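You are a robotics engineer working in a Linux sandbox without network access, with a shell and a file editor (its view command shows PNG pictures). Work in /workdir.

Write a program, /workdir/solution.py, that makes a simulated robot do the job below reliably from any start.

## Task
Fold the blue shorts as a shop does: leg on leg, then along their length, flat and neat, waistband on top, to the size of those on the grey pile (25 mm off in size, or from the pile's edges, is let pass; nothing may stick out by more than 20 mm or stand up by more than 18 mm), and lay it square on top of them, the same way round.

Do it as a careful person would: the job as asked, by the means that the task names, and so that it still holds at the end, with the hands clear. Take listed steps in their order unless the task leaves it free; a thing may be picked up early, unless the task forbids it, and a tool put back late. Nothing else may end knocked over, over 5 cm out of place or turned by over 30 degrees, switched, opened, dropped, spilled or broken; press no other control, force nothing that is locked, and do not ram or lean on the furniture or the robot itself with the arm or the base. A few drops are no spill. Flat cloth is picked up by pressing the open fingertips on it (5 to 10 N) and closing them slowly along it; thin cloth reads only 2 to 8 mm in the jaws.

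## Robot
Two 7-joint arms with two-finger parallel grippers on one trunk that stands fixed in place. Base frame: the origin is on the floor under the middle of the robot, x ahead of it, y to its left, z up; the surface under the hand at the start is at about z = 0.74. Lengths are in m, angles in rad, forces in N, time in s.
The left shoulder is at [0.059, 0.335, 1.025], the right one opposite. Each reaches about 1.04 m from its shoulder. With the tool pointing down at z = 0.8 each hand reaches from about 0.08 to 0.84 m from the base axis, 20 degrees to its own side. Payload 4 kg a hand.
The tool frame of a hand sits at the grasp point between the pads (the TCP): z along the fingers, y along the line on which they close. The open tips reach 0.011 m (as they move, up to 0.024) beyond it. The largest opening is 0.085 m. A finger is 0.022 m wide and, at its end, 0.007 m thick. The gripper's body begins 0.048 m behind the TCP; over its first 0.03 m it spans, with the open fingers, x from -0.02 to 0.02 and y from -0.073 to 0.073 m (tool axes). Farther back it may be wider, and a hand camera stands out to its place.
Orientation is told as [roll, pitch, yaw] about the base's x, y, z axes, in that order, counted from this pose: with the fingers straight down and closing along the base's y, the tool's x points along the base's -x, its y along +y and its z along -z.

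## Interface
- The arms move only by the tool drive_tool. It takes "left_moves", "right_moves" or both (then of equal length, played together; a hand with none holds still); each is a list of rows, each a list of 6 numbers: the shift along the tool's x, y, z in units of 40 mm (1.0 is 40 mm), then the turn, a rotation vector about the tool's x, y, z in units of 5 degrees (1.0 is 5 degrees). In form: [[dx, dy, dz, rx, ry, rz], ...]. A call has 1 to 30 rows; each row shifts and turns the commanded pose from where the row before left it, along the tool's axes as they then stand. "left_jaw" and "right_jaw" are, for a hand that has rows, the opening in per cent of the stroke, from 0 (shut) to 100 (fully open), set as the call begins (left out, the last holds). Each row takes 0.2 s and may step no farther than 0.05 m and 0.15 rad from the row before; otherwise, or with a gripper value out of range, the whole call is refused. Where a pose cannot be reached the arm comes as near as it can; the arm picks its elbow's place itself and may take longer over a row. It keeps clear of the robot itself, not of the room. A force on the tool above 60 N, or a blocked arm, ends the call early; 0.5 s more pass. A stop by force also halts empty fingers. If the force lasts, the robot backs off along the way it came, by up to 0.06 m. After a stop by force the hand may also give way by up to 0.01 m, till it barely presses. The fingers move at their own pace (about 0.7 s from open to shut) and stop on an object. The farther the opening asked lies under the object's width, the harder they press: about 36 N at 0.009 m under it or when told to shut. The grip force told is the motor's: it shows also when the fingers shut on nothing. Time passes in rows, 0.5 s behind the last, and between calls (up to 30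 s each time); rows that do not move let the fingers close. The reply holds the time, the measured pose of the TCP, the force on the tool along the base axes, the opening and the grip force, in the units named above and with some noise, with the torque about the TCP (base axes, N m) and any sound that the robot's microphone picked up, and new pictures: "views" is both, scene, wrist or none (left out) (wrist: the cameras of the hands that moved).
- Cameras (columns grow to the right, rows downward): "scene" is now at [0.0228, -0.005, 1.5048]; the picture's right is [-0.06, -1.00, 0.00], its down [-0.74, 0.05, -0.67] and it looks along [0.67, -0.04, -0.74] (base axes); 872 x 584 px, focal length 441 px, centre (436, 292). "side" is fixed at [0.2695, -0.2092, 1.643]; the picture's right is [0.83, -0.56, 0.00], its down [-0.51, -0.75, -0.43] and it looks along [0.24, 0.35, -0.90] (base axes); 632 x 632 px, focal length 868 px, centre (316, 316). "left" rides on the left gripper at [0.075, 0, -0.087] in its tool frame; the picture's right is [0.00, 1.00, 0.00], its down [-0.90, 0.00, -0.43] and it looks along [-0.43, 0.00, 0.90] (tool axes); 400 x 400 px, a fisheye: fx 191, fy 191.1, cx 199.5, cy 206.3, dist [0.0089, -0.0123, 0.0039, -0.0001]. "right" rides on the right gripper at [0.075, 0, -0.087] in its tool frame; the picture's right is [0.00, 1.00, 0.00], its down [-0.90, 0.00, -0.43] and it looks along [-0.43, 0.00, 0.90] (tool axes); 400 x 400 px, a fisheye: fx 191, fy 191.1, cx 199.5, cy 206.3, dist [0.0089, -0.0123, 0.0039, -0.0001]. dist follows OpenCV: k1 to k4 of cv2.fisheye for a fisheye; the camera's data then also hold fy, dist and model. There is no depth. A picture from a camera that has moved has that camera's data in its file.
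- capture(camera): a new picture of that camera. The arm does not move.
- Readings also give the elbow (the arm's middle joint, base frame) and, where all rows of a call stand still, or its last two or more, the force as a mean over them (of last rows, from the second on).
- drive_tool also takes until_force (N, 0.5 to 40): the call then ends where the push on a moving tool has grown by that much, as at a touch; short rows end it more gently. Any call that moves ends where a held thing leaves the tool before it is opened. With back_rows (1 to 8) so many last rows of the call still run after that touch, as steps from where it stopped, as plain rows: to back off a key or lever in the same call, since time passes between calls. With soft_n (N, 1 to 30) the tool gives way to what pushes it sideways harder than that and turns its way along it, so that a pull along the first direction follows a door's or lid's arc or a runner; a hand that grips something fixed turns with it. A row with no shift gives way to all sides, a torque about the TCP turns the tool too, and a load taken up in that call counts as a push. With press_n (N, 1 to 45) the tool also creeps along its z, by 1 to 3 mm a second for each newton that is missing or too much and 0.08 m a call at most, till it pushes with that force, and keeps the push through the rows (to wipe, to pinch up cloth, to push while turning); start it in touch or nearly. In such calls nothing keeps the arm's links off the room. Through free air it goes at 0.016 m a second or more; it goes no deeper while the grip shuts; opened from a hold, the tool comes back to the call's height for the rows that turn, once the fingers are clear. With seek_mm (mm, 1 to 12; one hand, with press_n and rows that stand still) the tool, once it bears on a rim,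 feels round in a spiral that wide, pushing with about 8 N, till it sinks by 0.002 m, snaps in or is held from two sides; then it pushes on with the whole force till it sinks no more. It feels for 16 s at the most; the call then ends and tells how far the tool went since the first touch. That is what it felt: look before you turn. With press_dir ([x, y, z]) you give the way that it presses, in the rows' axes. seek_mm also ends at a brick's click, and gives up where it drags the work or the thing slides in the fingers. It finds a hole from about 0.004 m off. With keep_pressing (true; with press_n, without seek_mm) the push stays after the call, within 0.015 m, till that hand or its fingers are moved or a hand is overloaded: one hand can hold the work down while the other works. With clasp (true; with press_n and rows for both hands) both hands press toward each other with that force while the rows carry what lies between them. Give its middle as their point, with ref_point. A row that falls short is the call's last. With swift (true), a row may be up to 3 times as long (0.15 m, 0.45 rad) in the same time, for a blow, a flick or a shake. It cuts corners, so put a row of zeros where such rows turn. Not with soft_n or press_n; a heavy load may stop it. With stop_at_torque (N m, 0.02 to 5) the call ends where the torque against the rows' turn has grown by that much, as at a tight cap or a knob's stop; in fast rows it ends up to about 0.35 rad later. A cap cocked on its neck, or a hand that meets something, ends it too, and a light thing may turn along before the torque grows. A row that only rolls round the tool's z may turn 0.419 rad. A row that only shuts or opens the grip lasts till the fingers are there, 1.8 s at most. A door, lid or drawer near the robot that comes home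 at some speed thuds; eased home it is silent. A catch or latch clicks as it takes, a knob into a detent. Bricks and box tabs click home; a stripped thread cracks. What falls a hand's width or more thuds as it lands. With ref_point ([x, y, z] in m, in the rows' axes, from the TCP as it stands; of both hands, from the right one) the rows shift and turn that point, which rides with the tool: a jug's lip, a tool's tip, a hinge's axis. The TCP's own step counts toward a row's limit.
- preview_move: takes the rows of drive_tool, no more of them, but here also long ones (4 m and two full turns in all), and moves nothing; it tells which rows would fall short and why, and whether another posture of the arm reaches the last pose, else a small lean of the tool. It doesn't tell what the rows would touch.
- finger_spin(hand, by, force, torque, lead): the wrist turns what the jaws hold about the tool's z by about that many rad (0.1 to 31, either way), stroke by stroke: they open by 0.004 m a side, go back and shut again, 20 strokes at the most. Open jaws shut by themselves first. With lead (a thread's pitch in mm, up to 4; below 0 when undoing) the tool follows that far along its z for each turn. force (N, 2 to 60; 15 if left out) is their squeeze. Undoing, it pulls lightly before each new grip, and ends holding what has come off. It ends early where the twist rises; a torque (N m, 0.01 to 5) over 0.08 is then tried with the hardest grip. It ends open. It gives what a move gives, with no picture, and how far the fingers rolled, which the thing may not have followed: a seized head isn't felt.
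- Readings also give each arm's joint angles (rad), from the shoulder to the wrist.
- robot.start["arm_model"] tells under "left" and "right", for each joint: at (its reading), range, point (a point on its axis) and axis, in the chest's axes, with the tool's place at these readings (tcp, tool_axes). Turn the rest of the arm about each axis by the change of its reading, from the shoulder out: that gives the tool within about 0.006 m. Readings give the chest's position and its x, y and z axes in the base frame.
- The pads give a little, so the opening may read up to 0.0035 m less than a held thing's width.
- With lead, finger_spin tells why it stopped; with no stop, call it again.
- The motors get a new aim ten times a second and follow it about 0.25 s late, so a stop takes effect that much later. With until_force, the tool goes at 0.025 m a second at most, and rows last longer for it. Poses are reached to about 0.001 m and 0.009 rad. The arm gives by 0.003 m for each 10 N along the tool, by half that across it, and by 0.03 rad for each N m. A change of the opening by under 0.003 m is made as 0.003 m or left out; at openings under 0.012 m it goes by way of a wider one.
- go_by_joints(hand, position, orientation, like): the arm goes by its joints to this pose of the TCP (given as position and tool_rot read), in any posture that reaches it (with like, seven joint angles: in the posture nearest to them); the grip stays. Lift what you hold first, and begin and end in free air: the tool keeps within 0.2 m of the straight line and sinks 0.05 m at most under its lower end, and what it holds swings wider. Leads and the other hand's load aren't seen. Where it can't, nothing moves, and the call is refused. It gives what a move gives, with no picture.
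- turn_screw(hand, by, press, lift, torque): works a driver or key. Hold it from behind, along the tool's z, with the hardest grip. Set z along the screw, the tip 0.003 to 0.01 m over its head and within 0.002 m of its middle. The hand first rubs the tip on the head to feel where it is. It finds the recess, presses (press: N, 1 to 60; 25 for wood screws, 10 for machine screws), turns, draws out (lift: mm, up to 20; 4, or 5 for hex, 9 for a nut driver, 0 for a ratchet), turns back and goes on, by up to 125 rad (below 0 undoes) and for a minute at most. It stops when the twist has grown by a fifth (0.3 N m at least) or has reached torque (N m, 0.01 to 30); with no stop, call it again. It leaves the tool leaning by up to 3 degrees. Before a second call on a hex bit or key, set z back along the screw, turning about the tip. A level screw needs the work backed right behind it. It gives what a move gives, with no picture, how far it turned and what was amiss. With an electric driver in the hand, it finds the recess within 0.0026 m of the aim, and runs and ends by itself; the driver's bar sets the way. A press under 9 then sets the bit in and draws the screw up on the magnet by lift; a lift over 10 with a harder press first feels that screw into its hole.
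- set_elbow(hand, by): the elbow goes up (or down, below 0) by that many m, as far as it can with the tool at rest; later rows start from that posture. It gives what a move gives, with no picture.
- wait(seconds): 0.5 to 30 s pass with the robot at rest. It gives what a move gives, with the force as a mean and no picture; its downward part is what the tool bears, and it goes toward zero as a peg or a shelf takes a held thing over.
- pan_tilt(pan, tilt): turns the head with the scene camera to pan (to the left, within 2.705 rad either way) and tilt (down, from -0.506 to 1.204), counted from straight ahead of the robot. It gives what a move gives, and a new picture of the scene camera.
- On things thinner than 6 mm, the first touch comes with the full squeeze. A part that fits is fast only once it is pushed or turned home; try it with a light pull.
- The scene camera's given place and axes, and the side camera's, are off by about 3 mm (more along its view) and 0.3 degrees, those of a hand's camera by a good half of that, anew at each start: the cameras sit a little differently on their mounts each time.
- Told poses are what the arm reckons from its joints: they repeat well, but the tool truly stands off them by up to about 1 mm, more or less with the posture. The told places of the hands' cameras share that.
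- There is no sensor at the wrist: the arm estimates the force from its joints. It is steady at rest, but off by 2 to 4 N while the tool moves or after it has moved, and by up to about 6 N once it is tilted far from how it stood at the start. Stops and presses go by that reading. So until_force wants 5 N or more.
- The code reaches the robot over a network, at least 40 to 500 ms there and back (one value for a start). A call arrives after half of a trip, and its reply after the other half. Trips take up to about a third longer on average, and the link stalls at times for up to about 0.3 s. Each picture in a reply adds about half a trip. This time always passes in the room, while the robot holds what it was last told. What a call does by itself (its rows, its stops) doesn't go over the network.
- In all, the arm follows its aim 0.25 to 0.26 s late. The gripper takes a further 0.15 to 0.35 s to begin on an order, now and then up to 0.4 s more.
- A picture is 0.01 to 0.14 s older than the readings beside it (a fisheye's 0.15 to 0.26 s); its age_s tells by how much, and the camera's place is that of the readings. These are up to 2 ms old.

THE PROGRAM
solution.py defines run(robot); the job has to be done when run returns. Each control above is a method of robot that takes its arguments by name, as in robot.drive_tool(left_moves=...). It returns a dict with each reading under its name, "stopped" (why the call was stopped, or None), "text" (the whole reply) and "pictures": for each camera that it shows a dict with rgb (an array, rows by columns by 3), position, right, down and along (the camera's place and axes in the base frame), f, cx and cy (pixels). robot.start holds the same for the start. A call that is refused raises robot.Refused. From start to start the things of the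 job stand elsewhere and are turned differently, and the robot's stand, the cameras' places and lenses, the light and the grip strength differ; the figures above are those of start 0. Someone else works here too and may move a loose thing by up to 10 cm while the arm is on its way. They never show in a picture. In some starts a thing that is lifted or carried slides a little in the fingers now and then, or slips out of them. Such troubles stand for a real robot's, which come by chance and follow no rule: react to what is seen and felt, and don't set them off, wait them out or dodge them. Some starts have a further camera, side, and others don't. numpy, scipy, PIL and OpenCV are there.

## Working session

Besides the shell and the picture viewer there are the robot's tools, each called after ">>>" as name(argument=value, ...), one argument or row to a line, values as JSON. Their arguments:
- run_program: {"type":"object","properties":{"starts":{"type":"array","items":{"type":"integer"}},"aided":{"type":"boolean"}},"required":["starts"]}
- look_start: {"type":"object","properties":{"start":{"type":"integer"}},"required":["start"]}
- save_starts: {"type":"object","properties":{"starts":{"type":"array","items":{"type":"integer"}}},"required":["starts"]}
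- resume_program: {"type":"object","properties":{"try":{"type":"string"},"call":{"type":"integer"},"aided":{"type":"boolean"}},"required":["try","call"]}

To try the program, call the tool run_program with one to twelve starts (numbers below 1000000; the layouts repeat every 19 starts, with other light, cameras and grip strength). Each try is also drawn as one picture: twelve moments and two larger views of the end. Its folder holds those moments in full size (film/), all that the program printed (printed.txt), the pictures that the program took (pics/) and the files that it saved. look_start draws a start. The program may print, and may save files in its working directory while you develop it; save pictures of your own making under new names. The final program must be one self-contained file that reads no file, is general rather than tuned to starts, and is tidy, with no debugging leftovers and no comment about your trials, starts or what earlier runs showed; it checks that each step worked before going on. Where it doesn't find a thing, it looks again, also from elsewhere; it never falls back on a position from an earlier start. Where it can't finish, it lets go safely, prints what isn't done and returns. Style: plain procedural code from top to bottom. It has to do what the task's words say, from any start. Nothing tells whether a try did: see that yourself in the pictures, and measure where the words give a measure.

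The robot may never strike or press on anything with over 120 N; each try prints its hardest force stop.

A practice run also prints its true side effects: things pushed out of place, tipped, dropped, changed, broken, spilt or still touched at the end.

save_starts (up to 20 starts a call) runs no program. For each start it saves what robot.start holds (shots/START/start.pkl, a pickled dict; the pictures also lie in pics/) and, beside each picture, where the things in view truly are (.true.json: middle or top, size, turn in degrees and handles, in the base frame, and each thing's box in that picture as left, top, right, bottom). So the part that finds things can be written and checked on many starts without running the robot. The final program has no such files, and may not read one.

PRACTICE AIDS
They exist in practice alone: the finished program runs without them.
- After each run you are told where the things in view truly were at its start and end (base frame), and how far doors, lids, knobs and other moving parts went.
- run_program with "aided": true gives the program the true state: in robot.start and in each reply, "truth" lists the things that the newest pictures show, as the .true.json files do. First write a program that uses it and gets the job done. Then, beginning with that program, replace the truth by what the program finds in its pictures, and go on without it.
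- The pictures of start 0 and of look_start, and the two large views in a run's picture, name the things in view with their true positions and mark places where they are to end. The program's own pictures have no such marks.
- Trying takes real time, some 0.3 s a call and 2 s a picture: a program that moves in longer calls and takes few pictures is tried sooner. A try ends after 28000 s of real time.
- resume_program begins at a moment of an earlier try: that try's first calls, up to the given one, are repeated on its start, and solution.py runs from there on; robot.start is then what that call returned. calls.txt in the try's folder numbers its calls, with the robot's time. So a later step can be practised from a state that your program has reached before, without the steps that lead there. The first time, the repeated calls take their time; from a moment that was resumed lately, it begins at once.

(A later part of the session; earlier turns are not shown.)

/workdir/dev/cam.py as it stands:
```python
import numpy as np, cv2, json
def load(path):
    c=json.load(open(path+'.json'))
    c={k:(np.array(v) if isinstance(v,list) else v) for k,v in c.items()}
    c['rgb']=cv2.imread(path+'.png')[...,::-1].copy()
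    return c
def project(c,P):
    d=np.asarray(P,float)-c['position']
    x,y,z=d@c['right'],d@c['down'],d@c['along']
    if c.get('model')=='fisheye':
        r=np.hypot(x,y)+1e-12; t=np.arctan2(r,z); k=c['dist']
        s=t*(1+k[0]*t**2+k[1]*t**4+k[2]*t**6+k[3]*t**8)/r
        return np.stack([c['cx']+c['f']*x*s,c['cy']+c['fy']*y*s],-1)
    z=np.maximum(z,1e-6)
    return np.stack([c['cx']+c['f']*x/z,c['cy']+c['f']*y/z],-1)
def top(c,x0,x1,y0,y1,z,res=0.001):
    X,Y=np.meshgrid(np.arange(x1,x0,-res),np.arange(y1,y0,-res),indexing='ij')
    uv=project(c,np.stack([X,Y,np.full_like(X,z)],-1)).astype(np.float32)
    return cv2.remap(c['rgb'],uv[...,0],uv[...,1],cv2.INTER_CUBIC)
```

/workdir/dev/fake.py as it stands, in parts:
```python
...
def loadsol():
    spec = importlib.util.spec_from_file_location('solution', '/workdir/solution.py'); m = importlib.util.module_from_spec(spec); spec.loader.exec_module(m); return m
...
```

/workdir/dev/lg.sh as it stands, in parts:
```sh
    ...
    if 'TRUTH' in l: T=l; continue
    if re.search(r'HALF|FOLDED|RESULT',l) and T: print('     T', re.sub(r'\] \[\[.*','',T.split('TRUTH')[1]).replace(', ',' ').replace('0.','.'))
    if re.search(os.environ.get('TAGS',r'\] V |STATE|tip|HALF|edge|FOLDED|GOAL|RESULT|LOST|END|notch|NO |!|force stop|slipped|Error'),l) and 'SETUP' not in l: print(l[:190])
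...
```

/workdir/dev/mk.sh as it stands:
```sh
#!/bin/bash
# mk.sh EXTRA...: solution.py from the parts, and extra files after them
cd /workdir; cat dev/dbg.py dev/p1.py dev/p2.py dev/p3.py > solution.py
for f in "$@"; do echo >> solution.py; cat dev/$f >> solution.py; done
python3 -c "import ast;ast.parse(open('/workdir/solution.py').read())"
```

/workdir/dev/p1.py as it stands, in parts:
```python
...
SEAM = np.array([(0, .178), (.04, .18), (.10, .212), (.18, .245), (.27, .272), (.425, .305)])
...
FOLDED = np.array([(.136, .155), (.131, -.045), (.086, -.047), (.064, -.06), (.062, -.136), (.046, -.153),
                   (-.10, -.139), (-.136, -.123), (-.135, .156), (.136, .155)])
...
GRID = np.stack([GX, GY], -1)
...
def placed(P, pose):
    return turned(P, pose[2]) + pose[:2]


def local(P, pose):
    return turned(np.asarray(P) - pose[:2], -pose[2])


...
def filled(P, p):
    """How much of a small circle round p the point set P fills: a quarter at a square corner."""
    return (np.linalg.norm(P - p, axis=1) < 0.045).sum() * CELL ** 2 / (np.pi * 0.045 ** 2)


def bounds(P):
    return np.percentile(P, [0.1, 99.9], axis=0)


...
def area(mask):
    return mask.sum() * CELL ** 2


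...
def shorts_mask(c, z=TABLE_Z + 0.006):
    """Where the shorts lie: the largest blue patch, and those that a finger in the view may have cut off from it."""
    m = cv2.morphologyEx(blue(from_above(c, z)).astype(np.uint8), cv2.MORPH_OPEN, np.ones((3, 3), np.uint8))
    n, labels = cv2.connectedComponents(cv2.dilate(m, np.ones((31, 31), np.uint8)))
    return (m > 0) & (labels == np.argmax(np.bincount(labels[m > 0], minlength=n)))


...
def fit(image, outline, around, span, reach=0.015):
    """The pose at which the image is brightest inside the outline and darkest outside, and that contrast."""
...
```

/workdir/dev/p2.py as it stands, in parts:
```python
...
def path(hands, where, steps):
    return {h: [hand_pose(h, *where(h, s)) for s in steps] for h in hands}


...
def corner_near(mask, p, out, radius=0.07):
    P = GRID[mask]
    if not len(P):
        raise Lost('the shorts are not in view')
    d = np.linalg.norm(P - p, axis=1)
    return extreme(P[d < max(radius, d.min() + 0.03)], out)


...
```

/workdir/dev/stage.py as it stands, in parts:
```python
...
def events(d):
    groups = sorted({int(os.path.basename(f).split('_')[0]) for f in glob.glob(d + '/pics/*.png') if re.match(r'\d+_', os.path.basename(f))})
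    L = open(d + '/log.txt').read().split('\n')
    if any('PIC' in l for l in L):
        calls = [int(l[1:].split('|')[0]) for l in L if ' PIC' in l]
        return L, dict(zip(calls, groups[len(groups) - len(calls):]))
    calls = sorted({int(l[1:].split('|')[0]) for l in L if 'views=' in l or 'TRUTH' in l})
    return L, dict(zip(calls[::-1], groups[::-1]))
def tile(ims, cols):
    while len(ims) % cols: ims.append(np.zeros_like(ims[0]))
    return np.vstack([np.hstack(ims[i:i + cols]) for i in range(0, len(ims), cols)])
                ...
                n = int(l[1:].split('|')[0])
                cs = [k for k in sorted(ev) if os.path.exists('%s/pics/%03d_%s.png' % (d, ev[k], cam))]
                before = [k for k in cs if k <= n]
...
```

View /workdir/dev/v.png

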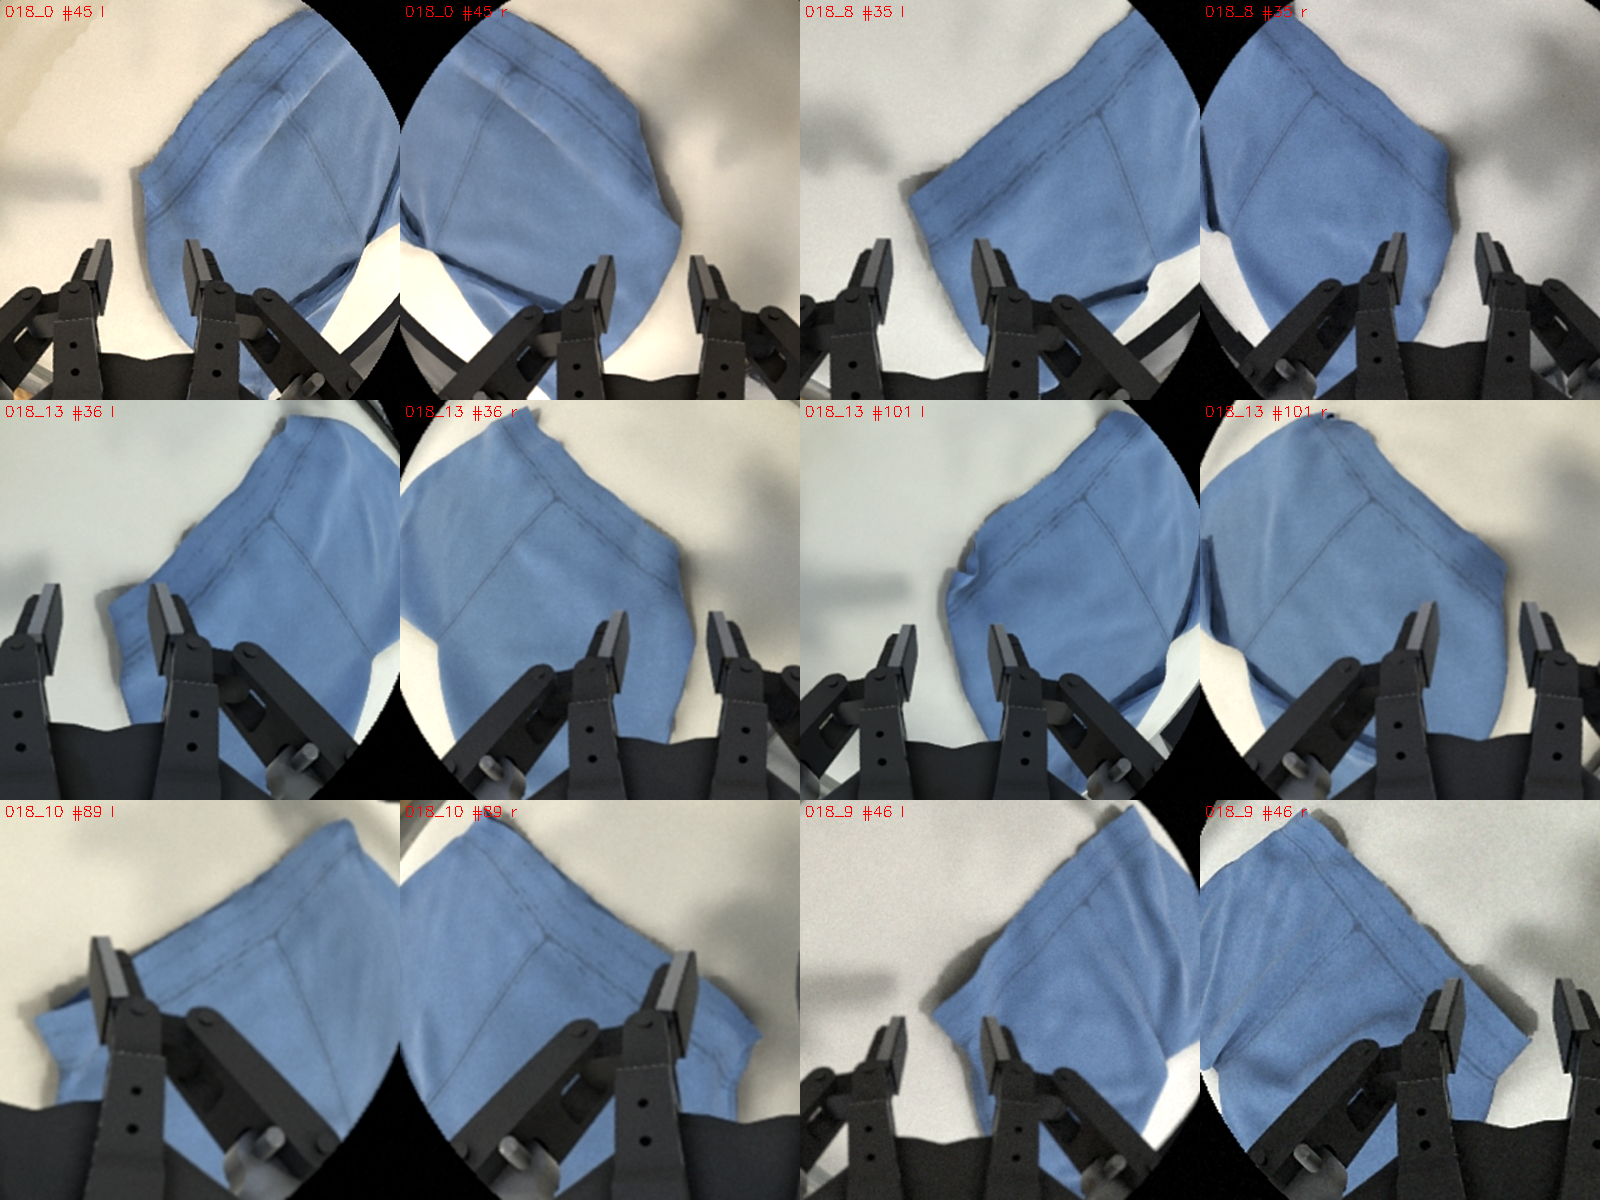

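```bash
cd /workdir; for s in 10:89:99 4:48:58 4:59:70 6:69:79 9:46:57 16:47:68 8:35:45; do IFS=: read a b c <<< $s; echo "== $s"; awk -F'[[|]' -v b=$b -v c=$c '$2>=b && $2<=c' runs/018_start$a/log.txt | grep -E "drive|pinch|STATE" | sed -E 's/, \[-?[0-9.]+, -?[0-9.]+, -?[0-9.]+\]\)/)/g' | cut -c1-230; done | head -120
```

```text
== 10:89:99
[89|210.0|1913]   drive 10 views=wrist left_ja=47 right_j=47 swift=True  ('l', [0.945, 0.302, 0.854, 0.699, -0.39, -0.509], [0.9, 1.7, 1.9], 0.0405) ('r', [0.93, -0.049, 0.853, 0.704, 0.459, 0.578], [-2.4, 0.1, 3.2], 0.0396)
[89|210.0|1913] pinch ('left', [0.961, 0.306], [0.937, 0.307]) ('right', [0.946, -0.053], [0.931, -0.053])
[90|211.6|1918]   drive 4   ('l', [0.922, 0.304, 0.769, 0.63, -0.494, -0.665], [-2.7, -0.6, 3.3], 0.0405) ('r', [0.916, -0.05, 0.769, 0.63, 0.494, 0.665], [-1.7, -0.6, 3.5], 0.0399)
[91|212.7|1926]   drive 2 press_n=7  ('l', [0.922, 0.303, 0.767, 0.633, -0.495, -0.661], [-2.2, 0.2, 3.4], 0.0405) ('r', [0.916, -0.049, 0.765, 0.626, 0.497, 0.661], [-2.5, -0.8, 6.0], 0.0399)
[92|216.2|1958]   drive 1 press_n=7 left_ja=0 right_j=0  ('l', [0.925, 0.295, 0.768, 0.634, -0.504, -0.662], [-4.7, -2.1, 6.2], 0.0048) ('r', [0.917, -0.041, 0.766, 0.632, 0.507, 0.663], [-1.9, 5.1, 11.0], 0.0041)
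[93|220.3|1997]   drive 17 swift=True  ('l', [0.928, 0.274, 1.222, 1.047, -0.074, -1.434], [-2.8, -2.9, 1.3], 0.0044) ('r', [0.929, -0.03, 1.208, 1.117, 0.392, 1.469], [-2.1, 2.6, 0.5], 0.0036)
[94|221.5|2005]   drive 3   ('l', [0.93, 0.272, 1.215, 1.041, -0.078, -1.445], [-2.1, -5.4, 1.8], 0.0044) ('r', [0.925, -0.04, 1.219, 1.136, 0.387, 1.461], [-3.5, 5.1, 0.1], 0.0036)
[95|226.0|2042]   drive 16 swift=True  ('l', [0.519, 0.281, 0.784, 0.0, 0.0, -2.206], [0.2, -9.5, 0.1], 0.0041) ('r', [0.516, -0.029, 0.784, 0.0, 0.0, 2.26], [-2.1, 10.3, 4.0], 0.0036)
[96|228.9|2064]   drive 1 left_ja=47 right_j=47  ('l', [0.519, 0.281, 0.784, 0.0, 0.0, -2.206], [-0.6, 1.7, 0.0], 0.0399) ('r', [0.516, -0.029, 0.784, 0.0, 0.0, 2.26], [-1.3, 0.0, 1.6], 0.0405)
[97|230.5|2074]   drive 5   ('l', [0.494, 0.325, 0.874, 0.0, 0.0, -2.206], [-1.4, 0.4, 0.0], 0.0399) ('r', [0.491, -0.072, 0.874, 0.0, 0.0, 2.26], [-1.4, 0.3, 2.9], 0.0405)
[98|233.7|2086]   drive 9 swift=True  ('l', [0.38, 0.57, 1.08, 0.0, 0.0, 0.0], [0.4, 1.2, 0.5], 0.0399) ('r', [0.38, -0.57, 1.08, 0.0, 0.0, 0.0], [-2.1, 1.1, 1.9], 0.0405)
[99|233.7|2088] STATE 0 1 0.214 [0.472, 0.142, -0.016] 0.884
== 4:48:58
[48|127.2|1233]   drive 9 views=wrist left_ja=47 right_j=47 swift=True  ('l', [0.783, 0.249, 0.854, 0.111, -0.115, -0.804], [-0.5, -1.0, 0.7], 0.0405) ('r', [0.77, -0.087, 0.854, 0.144, 0.139, 0.767], [0.7, -0.3, 1.3], 0.0401)
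[48|127.2|1233] pinch ('left', [0.788, 0.261], [0.77, 0.266]) ('right', [0.774, -0.1], [0.75, -0.099])
[49|128.9|1239]   drive 3   ('l', [0.763, 0.255, 0.768, 0.056, -0.058, -0.804], [1.0, -0.8, 3.1], 0.0405) ('r', [0.744, -0.087, 0.769, 0.086, 0.083, 0.767], [0.0, -0.3, 0.6], 0.0401)
[50|130.0|1250]   drive 2 press_n=7  ('l', [0.764, 0.256, 0.766, 0.057, -0.058, -0.798], [1.1, -0.8, 5.8], 0.0408) ('r', [0.748, -0.089, 0.766, 0.09, 0.083, 0.762], [-1.5, -0.4, 4.6], 0.0401)
[51|132.6|1284]   drive 1 press_n=7 left_ja=0 right_j=0  ('l', [0.764, 0.251, 0.767, 0.057, -0.066, -0.801], [0.7, -6.3, 7.5], 0.0031) ('r', [0.746, -0.083, 0.768, 0.093, 0.093, 0.772], [-1.1, 5.0, 7.0], 0.0041)
[52|136.4|1325]   drive 14 swift=True  ('l', [0.94, 0.234, 1.221, 1.103, -0.126, -1.581], [0.9, -0.6, -0.9], 0.0031) ('r', [0.937, -0.075, 1.219, 1.151, 0.341, 1.562], [-2.9, -2.3, -2.3], 0.0037)
[53|137.8|1334]   drive 3   ('l', [0.94, 0.239, 1.221, 1.103, -0.12, -1.581], [0.6, -1.8, -0.3], 0.0031) ('r', [0.937, -0.08, 1.219, 1.152, 0.335, 1.562], [-2.6, -2.1, -3.1], 0.0037)
[54|142.9|1410]   drive 17 swift=True  ('l', [0.411, 0.241, 0.784, 0.0, 0.0, -2.362], [2.5, -1.8, 0.4], 0.0031) ('r', [0.408, -0.069, 0.784, 0.0, 0.0, 2.352], [1.2, 0.8, 3.6], 0.0031)
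[55|145.0|1438]   drive 1 left_ja=47 right_j=47  ('l', [0.411, 0.241, 0.784, 0.0, 0.0, -2.362], [1.3, 0.4, 1.2], 0.0401) ('r', [0.408, -0.069, 0.784, 0.0, 0.0, 2.352], [-0.7, 0.3, 0.9], 0.0405)
[56|146.9|1457]   drive 5   ('l', [0.386, 0.285, 0.874, 0.0, 0.0, -2.362], [0.7, 0.5, -0.3], 0.0401) ('r', [0.383, -0.112, 0.874, 0.0, 0.0, 2.352], [0.7, -1.2, -0.4], 0.0405)
[57|149.8|1460]   drive 10 swift=True  ('l', [0.38, 0.57, 1.08, 0.0, 0.0, 0.0], [-0.1, -2.3, -0.2], 0.0401) ('r', [0.38, -0.57, 1.08, 0.0, 0.0, 0.0], [-0.5, -0.9, 0.7], 0.0405)
[58|149.8|1462] STATE 0 1 0.217 [0.399, 0.081, -0.049] 0.996
== 4:59:70
[59|153.6|1468]   drive 7 views=wrist left_ja=47 right_j=47 swift=True  ('l', [0.419, 0.253, 0.852, 0.0, 0.0, 0.737], [0.7, -0.6, 0.2], 0.0401) ('r', [0.412, -0.084, 0.852, 0.0, -0.0, -0.834], [0.2, -1.4, 0.4], 0.0405)
[59|153.6|1469] pinch ('left', [0.411, 0.262], [0.4, 0.268]) ('right', [0.403, -0.092], [0.396, -0.089])
[60|155.4|1475]   drive 3   ('l', [0.408, 0.259, 0.767, 0.0, 0.0, 0.737], [1.8, -1.2, 6.5], 0.0405) ('r', [0.405, -0.081, 0.767, 0.0, -0.0, -0.834], [0.4, -2.6, 5.4], 0.0405)
[61|156.6|1487]   drive 2 press_n=7  ('l', [0.409, 0.262, 0.765, 0.008, 0.005, 0.743], [2.2, -0.6, 7.3], 0.0405) ('r', [0.407, -0.083, 0.765, 0.003, -0.004, -0.842], [0.2, -2.2, 6.6], 0.0408)
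[62|158.1|1506]   drive 1 press_n=7 left_ja=0 right_j=0  ('l', [0.412, 0.26, 0.767, 0.009, 0.005, 0.738], [3.8, -5.2, 8.6], 0.0044) ('r', [0.408, -0.081, 0.767, 0.003, -0.004, -0.842], [2.3, 1.2, 7.3], 0.0031)
[63|163.0|1553]   drive 15 swift=True  ('l', [0.94, 0.234, 1.221, 1.103, -0.126, 0.757], [0.1, -2.4, -1.4], 0.0027) ('r', [0.937, -0.075, 1.219, 1.151, 0.341, -0.822], [-1.9, -2.8, -0.2], 0.0031)
[64|164.3|1561]   drive 3   ('l', [0.94, 0.239, 1.221, 1.103, -0.12, 0.757], [-0.3, -2.9, -1.3], 0.0027) ('r', [0.937, -0.08, 1.219, 1.152, 0.335, -0.822], [-1.7, -2.3, -0.7], 0.0031)
[65|170.3|1610]   drive 16 swift=True  ('l', [0.411, 0.241, 0.784, 0.0, 0.0, 0.777], [1.5, -0.4, -0.2], 0.0027) ('r', [0.408, -0.069, 0.784, 0.0, 0.0, -0.802], [0.4, -1.4, 0.6], 0.0027)
[66|171.8|1619]   drive 1 left_ja=47 right_j=47  ('l', [0.411, 0.241, 0.784, 0.0, 0.0, 0.777], [1.2, -0.6, -0.1], 0.0401) ('r', [0.408, -0.069, 0.784, 0.0, 0.0, -0.802], [0.2, -1.3, 0.7], 0.0401)
[67|173.7|1626]   drive 5   ('l', [0.386, 0.285, 0.874, 0.0, 0.0, 0.777], [2.5, 0.1, 1.6], 0.0401) ('r', [0.383, -0.112, 0.874, 0.0, 0.0, -0.802], [0.4, -0.8, -0.1], 0.0401)
[68|177.4|1629]   drive 6 swift=True  ('l', [0.38, 0.57, 1.08, 0.0, 0.0, 0.0], [-0.3, -1.8, 2.1], 0.0401) ('r', [0.38, -0.57, 1.08, 0.0, 0.0, 0.0], [0.6, -0.6, 0.7], 0.0401)
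[70|180.1|1634] STATE 0 2 0.216 [0.397, 0.081, -0.037] 0.994
== 6:69:79
[69|169.1|1686]   drive 9 views=wrist left_ja=47 right_j=47 swift=True  ('l', [0.761, 0.255, 0.853, 0.029, -0.028, -0.769], [-0.3, 0.9, -1.2], 0.0396) ('r', [0.78, -0.094, 0.854, 0.167, 0.172, 0.802], [-0.1, -0.5, 0.4], 0.0399)
[69|169.1|1686] pinch ('left', [0.769, 0.265], [0.768, 0.266]) ('right', [0.785, -0.107], [0.775, -0.107])
[70|170.8|1691]   drive 3   ('l', [0.761, 0.257, 0.768, 0.029, -0.028, -0.769], [-0.1, 1.4, 6.7], 0.0399) ('r', [0.771, -0.094, 0.769, 0.139, 0.144, 0.802], [0.1, 0.3, 5.2], 0.0399)
[71|171.9|1698]   drive 2 press_n=7  ('l', [0.761, 0.258, 0.766, 0.027, -0.03, -0.765], [0.3, 1.5, 6.5], 0.0399) ('r', [0.771, -0.097, 0.767, 0.136, 0.141, 0.795], [-1.0, -0.2, 6.0], 0.0399)
[72|173.6|1731]   drive 1 press_n=7 left_ja=0 right_j=0  ('l', [0.762, 0.255, 0.768, 0.029, -0.034, -0.774], [-0.7, -2.1, 7.1], 0.0027) ('r', [0.77, -0.091, 0.768, 0.135, 0.142, 0.798], [-1.6, 3.4, 6.9], 0.0027)
[73|178.0|1804]   drive 14 swift=True  ('l', [0.938, 0.222, 1.221, 1.101, -0.141, -1.567], [-2.2, 0.6, -0.4], 0.0024) ('r', [0.937, -0.086, 1.219, 1.155, 0.327, 1.575], [1.2, -1.4, 0.4], 0.0027)
[74|179.3|1815]   drive 3   ('l', [0.937, 0.227, 1.221, 1.102, -0.135, -1.567], [-2.8, 0.9, -1.0], 0.0024) ('r', [0.937, -0.091, 1.219, 1.156, 0.321, 1.575], [0.6, -1.1, -0.1], 0.0027)
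[75|185.2|1869]   drive 17 swift=True  ('l', [0.409, 0.225, 0.784, 0.0, 0.0, -2.361], [1.3, 2.4, -1.1], 0.0024) ('r', [0.409, -0.085, 0.784, 0.0, 0.0, 2.352], [0.8, -0.4, 0.7], 0.0024)
[76|187.4|1882]   drive 1 left_ja=47 right_j=47  ('l', [0.409, 0.225, 0.784, 0.0, 0.0, -2.361], [2.1, 1.4, -1.1], 0.0405) ('r', [0.409, -0.085, 0.784, 0.0, 0.0, 2.352], [0.5, -0.4, 0.8], 0.0405)
[77|189.4|1889]   drive 5   ('l', [0.384, 0.268, 0.874, 0.0, 0.0, -2.361], [-0.9, 1.7, -0.4], 0.0405) ('r', [0.384, -0.128, 0.874, 0.0, 0.0, 2.352], [0.7, -0.4, 0.5], 0.0405)
[78|192.1|1892]   drive 10 swift=True  ('l', [0.38, 0.57, 1.08, 0.0, 0.0, 0.0], [0.0, 0.3, -2.6], 0.0405) ('r', [0.38, -0.57, 1.08, 0.0, 0.0, 0.0], [-0.1, 0.8, 1.0], 0.0405)
[79|192.1|1894] STATE 0 1 0.227 [0.4, 0.063, 0.015] 0.996
== 9:46:57
[46|120.1|1133]   drive 11 views=wrist left_ja=47 right_j=47 swift=True  ('l', [0.777, 0.509, 0.855, 0.224, -0.228, -0.793], [-1.0, -0.9, 0.1], 0.0399) ('r', [0.785, 0.181, 0.854, 0.513, 0.505, 0.777], [-1.1, 1.2, 0.4], 0.0403)
[46|120.1|1133] pinch ('left', [0.783, 0.52], [0.784, 0.518]) ('right', [0.798, 0.177], [0.791, 0.167])
[47|121.7|1139]   drive 3   ('l', [0.778, 0.507, 0.77, 0.224, -0.228, -0.793], [-0.2, 0.1, 2.1], 0.0399) ('r', [0.78, 0.172, 0.77, 0.456, 0.449, 0.777], [-0.9, 2.3, 2.6], 0.0409)
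[48|122.9|1151]   drive 2 press_n=7  ('l', [0.779, 0.507, 0.769, 0.227, -0.23, -0.791], [-0.2, 1.4, 3.5], 0.0399) ('r', [0.781, 0.172, 0.767, 0.462, 0.448, 0.775], [-1.9, 0.9, 4.6], 0.0409)
[49|125.0|1174]   drive 1 press_n=7 left_ja=0 right_j=0  ('l', [0.779, 0.506, 0.77, 0.229, -0.231, -0.791], [-1.3, 0.3, 7.1], 0.0017) ('r', [0.783, 0.175, 0.768, 0.46, 0.45, 0.779], [-2.2, 2.3, 7.8], 0.0026)
[50|128.8|1213]   drive 15 swift=True  ('l', [0.818, 0.484, 1.227, 0.765, 0.15, -1.568], [0.6, 0.0, -2.0], 0.0017) ('r', [0.819, 0.175, 1.219, 0.996, 0.669, 1.572], [-0.2, 3.0, -1.3], 0.0023)
[51|130.1|1223]   drive 3   ('l', [0.818, 0.489, 1.227, 0.764, 0.155, -1.568], [0.4, -2.1, -1.8], 0.0017) ('r', [0.819, 0.17, 1.219, 0.999, 0.664, 1.572], [-0.5, 3.5, -2.1], 0.0023)
[52|134.9|1273]   drive 16 swift=True  ('l', [0.405, 0.489, 0.784, 0.0, 0.0, -2.345], [1.1, 1.8, 0.1], 0.0017) ('r', [0.407, 0.179, 0.784, 0.0, 0.0, 2.366], [-0.1, 2.0, 1.3], 0.0023)
[53|136.4|1282]   drive 1 left_ja=47 right_j=47  ('l', [0.405, 0.489, 0.784, 0.0, 0.0, -2.345], [0.8, 1.9, 0.2], 0.0403) ('r', [0.407, 0.179, 0.784, 0.0, 0.0, 2.366], [-0.5, 2.4, 1.8], 0.0403)
[54|137.6|1288]   drive 2   ('l', [0.405, 0.489, 0.874, 0.0, 0.0, -2.345], [-1.1, 1.0, -0.2], 0.0403) ('r', [0.407, 0.179, 0.874, 0.0, 0.0, 2.366], [-1.3, 0.4, -0.8], 0.0403)
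[55|141.2|1298]   drive 10 swift=True  ('l', [0.38, 0.57, 1.08, 0.0, 0.0, 0.0], [0.0, 0.7, 0.8], 0.0403) ('r', [0.38, -0.57, 1.08, 0.0, 0.0, 0.0], [-1.3, 0.8, -0.2], 0.0403)
[57|145.3|1304] STATE 0 1 0.208 [0.4, 0.333, -0.035] 0.995
== 16:47:68
[47|111.2|1124]   drive 9 views=wrist left_ja=53 right_j=53 swift=True  ('l', [0.379, 0.389, 0.852, 0.0, 0.0, 0.282], [0.7, -1.3, 1.1], 0.0447) ('r', [0.801, -0.064, 0.854, 0.167, 0.7, 1.337], [0.9, -0.7, 0.7], 0.0453)
[47|111.2|1124] pinch ('left', [0.374, 0.407], [0.362, 0.4]) ('right', [0.821, -0.058], [0.8, -0.059])
[48|112.7|1131]   drive 3   ('l', [0.367, 0.383, 0.767, 0.0, 0.0, 0.282], [-0.5, -0.8, 3.6], 0.0447) ('r', [0.782, -0.06, 0.769, 0.12, 0.506, 1.338], [1.0, 0.2, 2.9], 0.0453)
[49|113.7|1141]   drive 2 press_n=7  ('l', [0.366, 0.383, 0.765, -0.003, 0.002, 0.287], [0.7, -1.0, 5.6], 0.0447) ('r', [0.783, -0.061, 0.766, 0.118, 0.502, 1.337], [0.1, -0.9, 5.5], 0.0456)
[50|119.3|1204]   drive 1 press_n=7 left_ja=0 right_j=0  ('l', [0.367, 0.382, 0.767, -0.0, 0.004, 0.292], [0.9, -3.2, 6.5], 0.0024) ('r', [0.782, -0.058, 0.768, 0.121, 0.503, 1.338], [-1.5, 0.2, 8.6], 0.0045)
[51|124.6|1261]   drive 21 swift=True  ('l', [0.881, 0.355, 1.224, 0.93, 0.022, -0.095], [0.1, -5.3, -1.2], 0.0024) ('r', [0.881, -0.179, 1.224, 0.943, 0.179, 0.952], [3.2, -0.5, -1.9], 0.0036)
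[52|125.8|1269]   drive 3   ('l', [0.881, 0.369, 1.224, 0.929, 0.039, -0.095], [-0.4, -3.0, -0.5], 0.0024) ('r', [0.88, -0.193, 1.224, 0.946, 0.163, 0.952], [3.1, -0.1, -1.4], 0.0036)
[53|127.0|1281]   drive 3   ('l', [0.881, 0.372, 1.224, 0.929, 0.041, -0.095], [0.2, -4.2, -1.4], 0.0024) ('r', [0.88, -0.196, 1.224, 0.947, 0.16, 0.952], [2.9, 0.0, -2.4], 0.0036)
[54|131.2|1320]   drive 17   ('l', [0.37, 0.372, 0.789, 0.0, 0.0, -0.481], [0.7, -2.1, 1.5], 0.0024) ('r', [0.37, -0.192, 0.789, 0.0, 0.0, 0.565], [1.7, 0.6, 0.5], 0.0036)
[55|132.6|1331]   drive 1 left_ja=47 right_j=47  ('l', [0.37, 0.372, 0.789, 0.0, 0.0, -0.481], [-0.1, -2.4, 0.7], 0.0405) ('r', [0.37, -0.192, 0.789, 0.0, 0.0, 0.565], [1.6, 0.6, 0.4], 0.0405)
[56|133.6|1338]   drive 2   ('l', [0.37, 0.372, 0.879, 0.0, 0.0, -0.481], [1.2, -3.1, 1.0], 0.0405) ('r', [0.37, -0.192, 0.879, 0.0, 0.0, 0.565], [1.6, -0.4, 0.3], 0.0405)
[57|135.6|1343]   drive 6 swift=True  ('l', [0.38, 0.57, 1.08, 0.0, 0.0, 0.0], [0.7, 0.0, -1.0], 0.0405) ('r', [0.38, -0.57, 1.08, 0.0, 0.0, 0.0], [1.5, 1.0, -0.3], 0.0405)
[58|135.6|1345] STATE 0 0 0.172 [0.762, 0.084, 3.142] 0.994
[59|138.7|1349]   drive 9 views=wrist left_ja=47 right_j=47 swift=True  ('l', [0.767, 0.255, 0.853, 0.057, -0.057, -0.785], [-0.1, -1.4, 0.0], 0.0405) ('r', [0.763, -0.087, 0.854, 0.141, 0.141, 0.786], [1.1, -0.4, -0.3], 0.0405)
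[59|138.7|1349] pinch ('left', [0.774, 0.266], [0.746, 0.261]) ('right', [0.767, -0.1], [0.746, -0.102])
[60|140.2|1355]   drive 3   ('l', [0.737, 0.252, 0.767, 0.0, -0.0, -0.785], [0.2, -0.9, 4.1], 0.0405) ('r', [0.74, -0.091, 0.769, 0.085, 0.085, 0.786], [0.6, 0.7, 7.4], 0.0408)
[61|141.2|1365]   drive 2 press_n=7  ('l', [0.737, 0.252, 0.766, -0.003, 0.0, -0.787], [-1.0, -1.2, 5.3], 0.0405) ('r', [0.741, -0.092, 0.766, 0.088, 0.088, 0.785], [0.8, 0.6, 6.8], 0.0408)
[62|146.8|1443]   drive 1 press_n=7 left_ja=0 right_j=0  ('l', [0.736, 0.248, 0.767, -0.0, -0.007, -0.791], [-0.8, -6.4, 7.9], 0.0027) ('r', [0.74, -0.086, 0.768, 0.089, 0.09, 0.793], [0.9, 5.9, 7.5], 0.0045)
[63|150.2|1484]   drive 14 swift=True  ('l', [0.938, 0.242, 1.221, 1.074, -0.113, -1.576], [-1.0, -3.7, -2.6], 0.0027) ('r', [0.937, -0.067, 1.218, 1.176, 0.359, 1.578], [1.7, -1.4, -1.1], 0.0024)
[64|151.4|1496]   drive 3   ('l', [0.938, 0.247, 1.221, 1.075, -0.107, -1.576], [0.0, -2.5, -1.2], 0.0027) ('r', [0.937, -0.071, 1.219, 1.149, 0.345, 1.578], [2.7, -0.4, -1.7], 0.0024)
[65|156.4|1546]   drive 17 swift=True  ('l', [0.409, 0.245, 0.784, 0.0, 0.0, -2.362], [1.1, -1.0, 0.5], 0.0027) ('r', [0.409, -0.065, 0.784, 0.0, 0.0, 2.363], [1.1, 1.0, 0.5], 0.0024)
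[66|157.8|1556]   drive 1 left_ja=47 right_j=47  ('l', [0.409, 0.245, 0.784, 0.0, 0.0, -2.362], [1.6, -0.6, 1.3], 0.0399) ('r', [0.409, -0.065, 0.784, 0.0, 0.0, 2.363], [0.7, 0.5, 1.1], 0.0405)
[67|158.8|1562]   drive 2   ('l', [0.409, 0.245, 0.874, 0.0, 0.0, -2.362], [-0.5, -0.9, 0.6], 0.0399) ('r', [0.409, -0.065, 0.874, 0.0, 0.0, 2.363], [1.3, 0.5, 0.8], 0.0405)
[68|162.2|1568]   drive 10 swift=True  ('l', [0.38, 0.57, 1.08, 0.0, 0.0, 0.0], [-0.3, -2.3, 0.8], 0.0399) ('r', [0.38, -0.57, 1.08, 0.0, 0.0, 0.0], [1.0, 0.1, 0.6], 0.0405)
== 8:35:45
[35|101.3| 928]   drive 9 views=wrist left_ja=47 right_j=47 swift=True  ('l', [0.752, 0.332, 0.852, 0.0, -0.0, -0.676], [-2.2, 2.8, -0.7], 0.04) ('r', [0.742, 0.009, 0.854, 0.15, 0.187, 0.894], [1.2, 1.8, -0.6], 0.04)
[35|101.3| 928] pinch ('left', [0.759, 0.341], [0.755, 0.35]) ('right', [0.748, -0.003], [0.744, -0.009])
[36|103.3| 938]   drive 3   ('l', [0.748, 0.341, 0.767, 0.0, -0.0, -0.676], [-3.5, 1.5, 2.9], 0.0405) ('r', [0.738, 0.003, 0.769, 0.15, 0.187, 0.894], [-1.3, 1.3, 6.9], 0.0405)
[37|104.7| 965]   drive 2 press_n=7  ('l', [0.747, 0.344, 0.765, -0.002, -0.007, -0.673], [-3.8, 2.9, 7.6], 0.0405) ('r', [0.739, 0.001, 0.767, 0.149, 0.183, 0.889], [-0.9, 0.7, 7.2], 0.0405)
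[38|106.5|1001]   drive 1 press_n=7 left_ja=0 right_j=0  ('l', [0.747, 0.34, 0.767, -0.005, -0.009, -0.672], [-2.5, -2.7, 5.9], 0.0027) ('r', [0.737, 0.003, 0.769, 0.151, 0.183, 0.889], [-1.8, 3.0, 6.8], 0.0045)
[39|110.3|1067]   drive 14 swift=True  ('l', [0.921, 0.286, 1.223, 1.018, -0.058, -1.516], [-0.5, 1.4, -0.4], 0.0027) ('r', [0.918, -0.023, 1.219, 1.128, 0.41, 1.616], [2.2, 4.2, -3.4], 0.004)
[40|111.8|1088]   drive 3   ('l', [0.921, 0.291, 1.223, 1.019, -0.053, -1.516], [-0.4, 2.0, -0.5], 0.0027) ('r', [0.918, -0.028, 1.219, 1.13, 0.404, 1.616], [1.6, 4.2, -4.0], 0.004)
[41|116.9|1165]   drive 17 swift=True  ('l', [0.412, 0.294, 0.784, 0.0, 0.0, -2.36], [-1.4, 0.9, -0.6], 0.0027) ('r', [0.409, -0.016, 0.784, 0.0, 0.0, 2.342], [1.9, 1.2, -0.6], 0.0035)
[42|118.6|1182]   drive 1 left_ja=47 right_j=47  ('l', [0.412, 0.294, 0.784, 0.0, 0.0, -2.36], [-0.5, 2.1, -0.9], 0.04) ('r', [0.409, -0.016, 0.784, 0.0, 0.0, 2.342], [-0.3, 0.6, 0.0], 0.0408)
[43|120.7|1201]   drive 5   ('l', [0.387, 0.337, 0.874, 0.0, 0.0, -2.36], [-2.1, 2.3, 0.7], 0.04) ('r', [0.383, -0.059, 0.874, 0.0, 0.0, 2.342], [0.7, 0.2, -0.9], 0.0408)
[44|124.5|1210]   drive 10 swift=True  ('l', [0.38, 0.57, 1.08, 0.0, 0.0, 0.0], [-1.3, 2.1, -2.0], 0.04) ('r', [0.38, -0.57, 1.08, 0.0, 0.0, 0.0], [-1.9, 2.2, -1.3], 0.0408)
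[45|124.5|1212] STATE 0 1 0.204 [0.37, 0.144, -0.161] 0.915
```

```bash
cd /workdir; dev/mk.sh; cat > dev/t_hips.py <<'E'
import sys, glob, re; sys.path.insert(0,'/workdir/dev')
from fake import loadsol
from stage import events
from cam import load
import numpy as np, os
m=loadsol()
for run in sys.argv[1:]:
  for d in sorted(glob.glob('runs/%s_start*'%run), key=lambda d:int(d.split('start')[1])):
    if not os.path.exists(d+'/log.txt'): continue
    L,ev=events(d)
    for l in L:
        if re.search('STATE',l):
            n=int(l[1:].split('|')[0]); ks=[k for k in ev if k<=n and os.path.exists('%s/pics/%03d_scene.png'%(d,ev[k]))]
            if not ks: continue
            k=max(ks)
            mask=m.shorts_mask(load('%s/pics/%03d_scene'%(d,ev[k])))
            if m.area(mask)<0.12: continue
            pose, c = max((m.fit(mask, m.HIPS, a, 35, 0.02) for a in (0, np.pi)), key=lambda f: f[1].mean())
            if c.mean()<0.66: continue
            P=m.GRID[mask]
            cs=[m.corner_near(mask, m.placed(m.SEAM[0]*[1,s],pose), pose[2]+s*0.75*np.pi) for s in (1,-1)]
            print(d[5:],n,'A' if abs(pose[2])>1.5 else 'flat','area %.3f c %.3f'%(m.area(mask),c.mean()),'span %.3f'%np.linalg.norm(cs[0]-cs[1]),'fill',np.round([m.filled(P,p) for p in cs],2),np.round(m.local(np.array(cs),pose),3).tolist())
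E
python3 dev/t_hips.py 017 018
```

```text
018_start0 44 A area 0.155 c 0.926 span 0.345 fill [0.47 0.46] [[0.035, 0.183], [0.024, -0.163]]
018_start0 55 flat area 0.204 c 0.888 span 0.351 fill [0.42 0.49] [[0.017, 0.174], [0.055, -0.176]]
018_start0 67 flat area 0.182 c 0.736 span 0.340 fill [0.45 0.51] [[0.016, 0.167], [0.053, -0.172]]
018_start0 78 flat area 0.183 c 0.714 span 0.345 fill [0.47 0.47] [[0.053, 0.181], [0.024, -0.162]]
018_start0 109 A area 0.127 c 0.735 span 0.337 fill [0.34 0.46] [[-0.022, 0.191], [0.012, -0.144]]
018_start4 47 A area 0.164 c 0.998 span 0.361 fill [0.33 0.24] [[-0.004, 0.182], [-0.012, -0.179]]
018_start4 58 flat area 0.217 c 0.996 span 0.354 fill [0.34 0.44] [[0.004, 0.182], [0.013, -0.172]]
018_start4 70 flat area 0.216 c 0.994 span 0.338 fill [0.37 0.39] [[0.005, 0.174], [0.007, -0.164]]
018_start6 68 A area 0.168 c 0.993 span 0.372 fill [0.26 0.3 ] [[-0.001, 0.186], [0.009, -0.186]]
018_start6 79 flat area 0.227 c 0.996 span 0.354 fill [0.36 0.37] [[0.012, 0.178], [0.006, -0.176]]
018_start7 110 A area 0.175 c 0.997 span 0.350 fill [0.35 0.29] [[-0.004, 0.174], [-0.005, -0.176]]
018_start8 34 A area 0.158 c 0.958 span 0.343 fill [0.49 0.32] [[0.034, 0.179], [-0.015, -0.161]]
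018_start8 45 flat area 0.204 c 0.915 span 0.357 fill [0.48 0.48] [[0.017, 0.168], [0.055, -0.187]]
018_start8 56 flat area 0.212 c 0.901 span 0.334 fill [0.41 0.5 ] [[0.003, 0.157], [0.048, -0.173]]
018_start9 45 A area 0.171 c 0.954 span 0.343 fill [0.34 0.36] [[-0.016, 0.169], [0.002, -0.174]]
018_start9 57 flat area 0.208 c 0.995 span 0.357 fill [0.34 0.33] [[0.01, 0.18], [0.002, -0.177]]
018_start9 68 flat area 0.214 c 0.986 span 0.339 fill [0.4  0.45] [[0.013, 0.173], [0.015, -0.166]]
018_start9 79 flat area 0.210 c 0.982 span 0.341 fill [0.41 0.44] [[0.014, 0.172], [0.018, -0.169]]
018_start9 91 flat area 0.218 c 0.976 span 0.342 fill [0.42 0.47] [[0.016, 0.174], [0.021, -0.168]]
018_start10 46 A area 0.170 c 0.685 span 0.289 fill [0.51 0.45] [[0.032, 0.121], [0.024, -0.168]]
018_start10 58 A area 0.133 c 0.783 span 0.368 fill [0.36 0.27] [[-0.003, 0.177], [-0.034, -0.19]]
018_start10 88 A area 0.176 c 0.995 span 0.359 fill [0.32 0.3 ] [[-0.002, 0.179], [-0.004, -0.181]]
018_start10 99 flat area 0.214 c 0.884 span 0.371 fill [0.46 0.45] [[0.025, 0.169], [0.059, -0.2]]
018_start10 122 flat area 0.215 c 0.877 span 0.359 fill [0.51 0.46] [[0.05, 0.183], [0.037, -0.176]]
018_start11 109 A area 0.129 c 0.798 span 0.357 fill [0.26 0.41] [[0.0, 0.183], [0.005, -0.174]]
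018_start11 120 flat area 0.194 c 0.806 span 0.341 fill [0.46 0.36] [[0.01, 0.172], [0.002, -0.169]]
018_start13 35 A area 0.175 c 0.710 span 0.360 fill [0.49 0.29] [[0.041, 0.205], [-0.021, -0.149]]
018_start13 46 flat area 0.191 c 0.799 span 0.357 fill [0.38 0.5 ] [[0.007, 0.172], [0.066, -0.181]]
018_start13 58 flat area 0.191 c 0.805 span 0.374 fill [0.47 0.49] [[0.028, 0.173], [0.054, -0.2]]
018_start13 69 flat area 0.192 c 0.807 span 0.364 fill [0.49 0.48] [[0.022, 0.168], [0.044, -0.195]]
018_start13 80 flat area 0.180 c 0.820 span 0.396 fill [0.5  0.48] [[0.037, 0.186], [0.039, -0.21]]
018_start13 100 A area 0.162 c 0.940 span 0.346 fill [0.52 0.48] [[0.035, 0.177], [0.021, -0.169]]
018_start13 112 flat area 0.186 c 0.860 span 0.369 fill [0.44 0.48] [[0.017, 0.175], [0.051, -0.193]]
018_start16 58 A area 0.172 c 0.994 span 0.366 fill [0.31 0.25] [[-0.005, 0.184], [-0.012, -0.182]]
018_start16 69 flat area 0.226 c 0.997 span 0.350 fill [0.35 0.39] [[0.002, 0.176], [0.008, -0.174]]
018_start18 89 A area 0.169 c 0.998 span 0.360 fill [0.29 0.31] [[-0.003, 0.179], [-0.003, -0.18]]
018_start18 100 flat area 0.229 c 0.992 span 0.350 fill [0.37 0.36] [[0.011, 0.176], [0.008, -0.174]]
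018_start18 112 flat area 0.228 c 0.990 span 0.336 fill [0.37 0.39] [[0.007, 0.173], [0.01, -0.163]]
```

```bash
cd /workdir; cat > dev/t_half.py <<'E'
import sys, glob, re; sys.path.insert(0,'/workdir/dev')
from fake import loadsol
from stage import events
from cam import load
import numpy as np, os
m=loadsol()
def side(P, xs, f):
    return np.array([(x, f(P[abs(P[:,0]-x)<0.005][:,1])) for x in xs])
for d in sys.argv[1:]:
    d='runs/'+d.replace('_','_start')
    L,ev=events(d)
    for l in L:
        if re.search('HALF|FOLDED',l):
            n=int(l[1:].split('|')[0]); k=max(k for k in ev if k<=n and os.path.exists('%s/pics/%03d_scene.png'%(d,ev[k])))
            c=load('%s/pics/%03d_scene'%(d,ev[k])); mask=m.shorts_mask(c, 0.75)
            if 'HALF' in l:
                pose,cc=m.fit(mask,m.HALF,0,20); P=m.local(m.GRID[mask],pose)
                E=side(P,np.arange(0.03,0.25,0.02),max); a=np.polyfit(*E.T,1)
                print(d[5:],'HALF',np.round(pose,3),'edge dir %.3f'%(pose[2]+a[0]),np.round(E[:,1]*1000))
                W=side(P[:,::-1],np.arange(-0.16,-0.01,0.02),min); print('     waist',np.round(W[:,1]*1000),'normal %.3f'%(pose[2]-np.polyfit(*W.T,1)[0]))
                W=side(P[:,::-1],np.arange(-0.28,-0.05,0.02),max); print('     hem',np.round(W[:,1]*1000))
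    k=max(k for k in ev if os.path.exists('%s/pics/%03d_scene.png'%(d,ev[k])) and (('023' in d) or k<=23))
    if d[5:8] in ('022','023'):
        mask=m.shorts_mask(load('%s/pics/%03d_scene'%(d,ev[k])),0.752); P=m.GRID[mask]; lo,hi=m.bounds(P)
        E=side(P,np.arange(lo[0]+0.04,hi[0]-0.04,0.02),max); W=side(P[:,::-1],np.arange(lo[1]+0.05,hi[1]-0.03,0.02),min)
        print('   packet',np.round(hi-lo,3),'left dir %.3f spine normal %.3f'%(np.polyfit(*E.T,1)[0],-np.polyfit(*W.T,1)[0]))
E
python3 dev/t_half.py 022_16 023_16; grep -E "drive (1[0-9]|[2-9][0-9])" runs/023_start16/log.txt | cut -c1-300 | tail -4;  grep -E "press_n=6 left_ja=0" runs/02[23]_start16/log.txt | cut -c1-330
```

```text
022_start16 HALF [0.401 0.081 0.027] edge dir -0.013 [ 4.  4.  3.  3.  0. -0. -1. -2. -2. -3. -3.]
     waist [-13. -13. -14. -10.  -9.  -7.  -2.  -2.] normal -0.067
     hem [450. 458. 455. 451. 452. 452. 453. 454. 456. 455. 467. 464.]
   packet [0.288 0.298] left dir 0.007 spine normal -0.011
023_start16 HALF [ 0.402  0.084 -0.012] edge dir -0.024 [ 0.  1.  1. -1. -1. -0. -0. -2. -2. -1. -1.]
     waist [ -8. -10. -10.  -4.  -5.  -3.  -1.   1.] normal -0.086
     hem [452. 464. 465. 461. 459. 457. 456. 458. 460. 458. 467. 467.]
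   packet [0.276 0.316] left dir -0.132 spine normal -0.097
[9|182.5|  81]   drive 11 swift=True  ('l', [0.38, 0.57, 1.08, 0.0, 0.0, 0.0], [0.5, -3.3, -0.4], 0.0216, [-1.5, -1.4, 0.1]) ('r', [0.38, -0.57, 1.08, 0.0, 0.0, 0.0], [1.0, 0.8, 1.3], 0.0219, [-1.5, -1.7, -0.2])
[11|185.5|  88]   drive 10 views=wrist left_ja=76 right_j=76 swift=True  ('l', [0.425, 0.077, 0.848, 0.053, -0.551, -1.607], [-0.7, -1.5, -0.3], 0.0648, [-0.5, -1.3, 0.3]) ('r', [0.423, -0.068, 0.848, 0.072, 0.549, 1.573], [0.3, 0.1, 0.8], 0.0651, [-0.5, -1.6, -0.0])
[18|199.8| 197]   drive 24 views=both  ('l', [0.861, 0.073, 0.791, 0.393, -0.574, -1.717], [-0.6, -7.3, 1.3], 0.0063, [-0.1, -1.3, 1.4]) ('r', [0.858, -0.079, 0.791, 0.412, 0.56, 1.683], [0.8, 3.8, 1.4], 0.006, [-0.2, -1.5, 1.2])
[21|207.4| 232]   drive 10 swift=True  ('l', [0.38, 0.57, 1.08, 0.0, 0.0, 0.0], [1.7, -0.7, -0.7], 0.0351, [-1.4, -1.0, 0.3]) ('r', [0.38, -0.57, 1.08, 0.0, 0.0, 0.0], [1.3, 1.6, -0.2], 0.0348, [-1.5, -1.4, 0.1])
runs/022_start16/log.txt:[17|194.1| 210]   drive 3 press_n=6 left_ja=0 right_j=0  ('l', [0.442, 0.082, 0.768, 0.332, -0.553, -1.642], [0.7, -4.6, 5.6], 0.0075, [0.3, -0.0, 0.6]) ('r', [0.429, -0.084, 0.769, 0.296, 0.57, 1.703], [-0.3, 2.1, 6.6], 0.0069, [-0.5, -1.4, -0.3])
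runs/022_start16/log.txt:[30|223.0| 435]   drive 3 press_n=6 left_ja=0 right_j=0  ('l', [0.697, 0.073, 0.769, 0.398, -0.615, -1.709], [1.7, -2.7, 7.9], 0.0123, [-0.4, -1.0, 0.7]) ('r', [0.691, -0.15, 0.771, 0.457, 0.155, 1.601], [3.4, 1.3, 6.5], 0.0096, [-0.3, -1.0, 0.2])
runs/023_start16/log.txt:[17|193.8| 144]   drive 3 press_n=6 left_ja=0 right_j=0  ('l', [0.444, 0.079, 0.768, 0.305, -0.571, -1.683], [0.1, -5.9, 6.3], 0.0072, [0.2, -0.1, 0.6]) ('r', [0.43, -0.071, 0.769, 0.319, 0.558, 1.652], [0.4, 0.2, 9.1], 0.0063, [-0.5, -1.4, -0.5])
```

```bash
cd /workdir; cat > dev/abs.py <<'E'
"""abs.py x0 x1 y0 y1 RUN_START:CALL:CAM ...: top views in fixed coordinates with a 5 cm grid"""
import sys, os, numpy as np, cv2
sys.path.insert(0, '/workdir/dev')
from stage import *
x0, x1, y0, y1 = map(float, sys.argv[1:5]); res = float(os.environ.get('RES', 0.001)); ims = []
for a in sys.argv[5:]:
    r, n, cam = a.split(':'); d = 'runs/' + r.replace('_', '_start')
    L, ev = events(d); cam = {'l': 'left', 'r': 'right', 's': 'scene'}[cam]
    ks = [k for k in sorted(ev) if os.path.exists('%s/pics/%03d_%s.png' % (d, ev[k], cam))]
    n = int(n); k = ks[n] if n < 0 else max(k for k in ks if k <= n)
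    im = np.ascontiguousarray(top(load('%s/pics/%03d_%s' % (d, ev[k], cam)), x0, x1, y0, y1, float(os.environ.get('Z', 0.75)), res))
    for x in np.arange(0, 1.4, 0.05):
        for y in np.arange(-1, 1, 0.05):
            cv2.circle(im, (int((y1 - y) / res), int((x1 - x) / res)), 2 if round(x * 20) % 2 + round(y * 20) % 2 == 0 else 1, (255, 0, 0), -1)
    cv2.putText(im, '%s #%d' % (r, k), (4, 16), 0, 0.5, (255, 0, 0), 1); ims.append(im)
cv2.imwrite('dev/v.png', tile(ims, int(os.environ.get('COLS', 4)))[..., ::-1])
E
python3 dev/abs.py 0.35 1.0 -0.27 0.13 023_16:10:s 023_16:22:s 022_16:10:s 022_16:22:s
```

```text
(no output)
```

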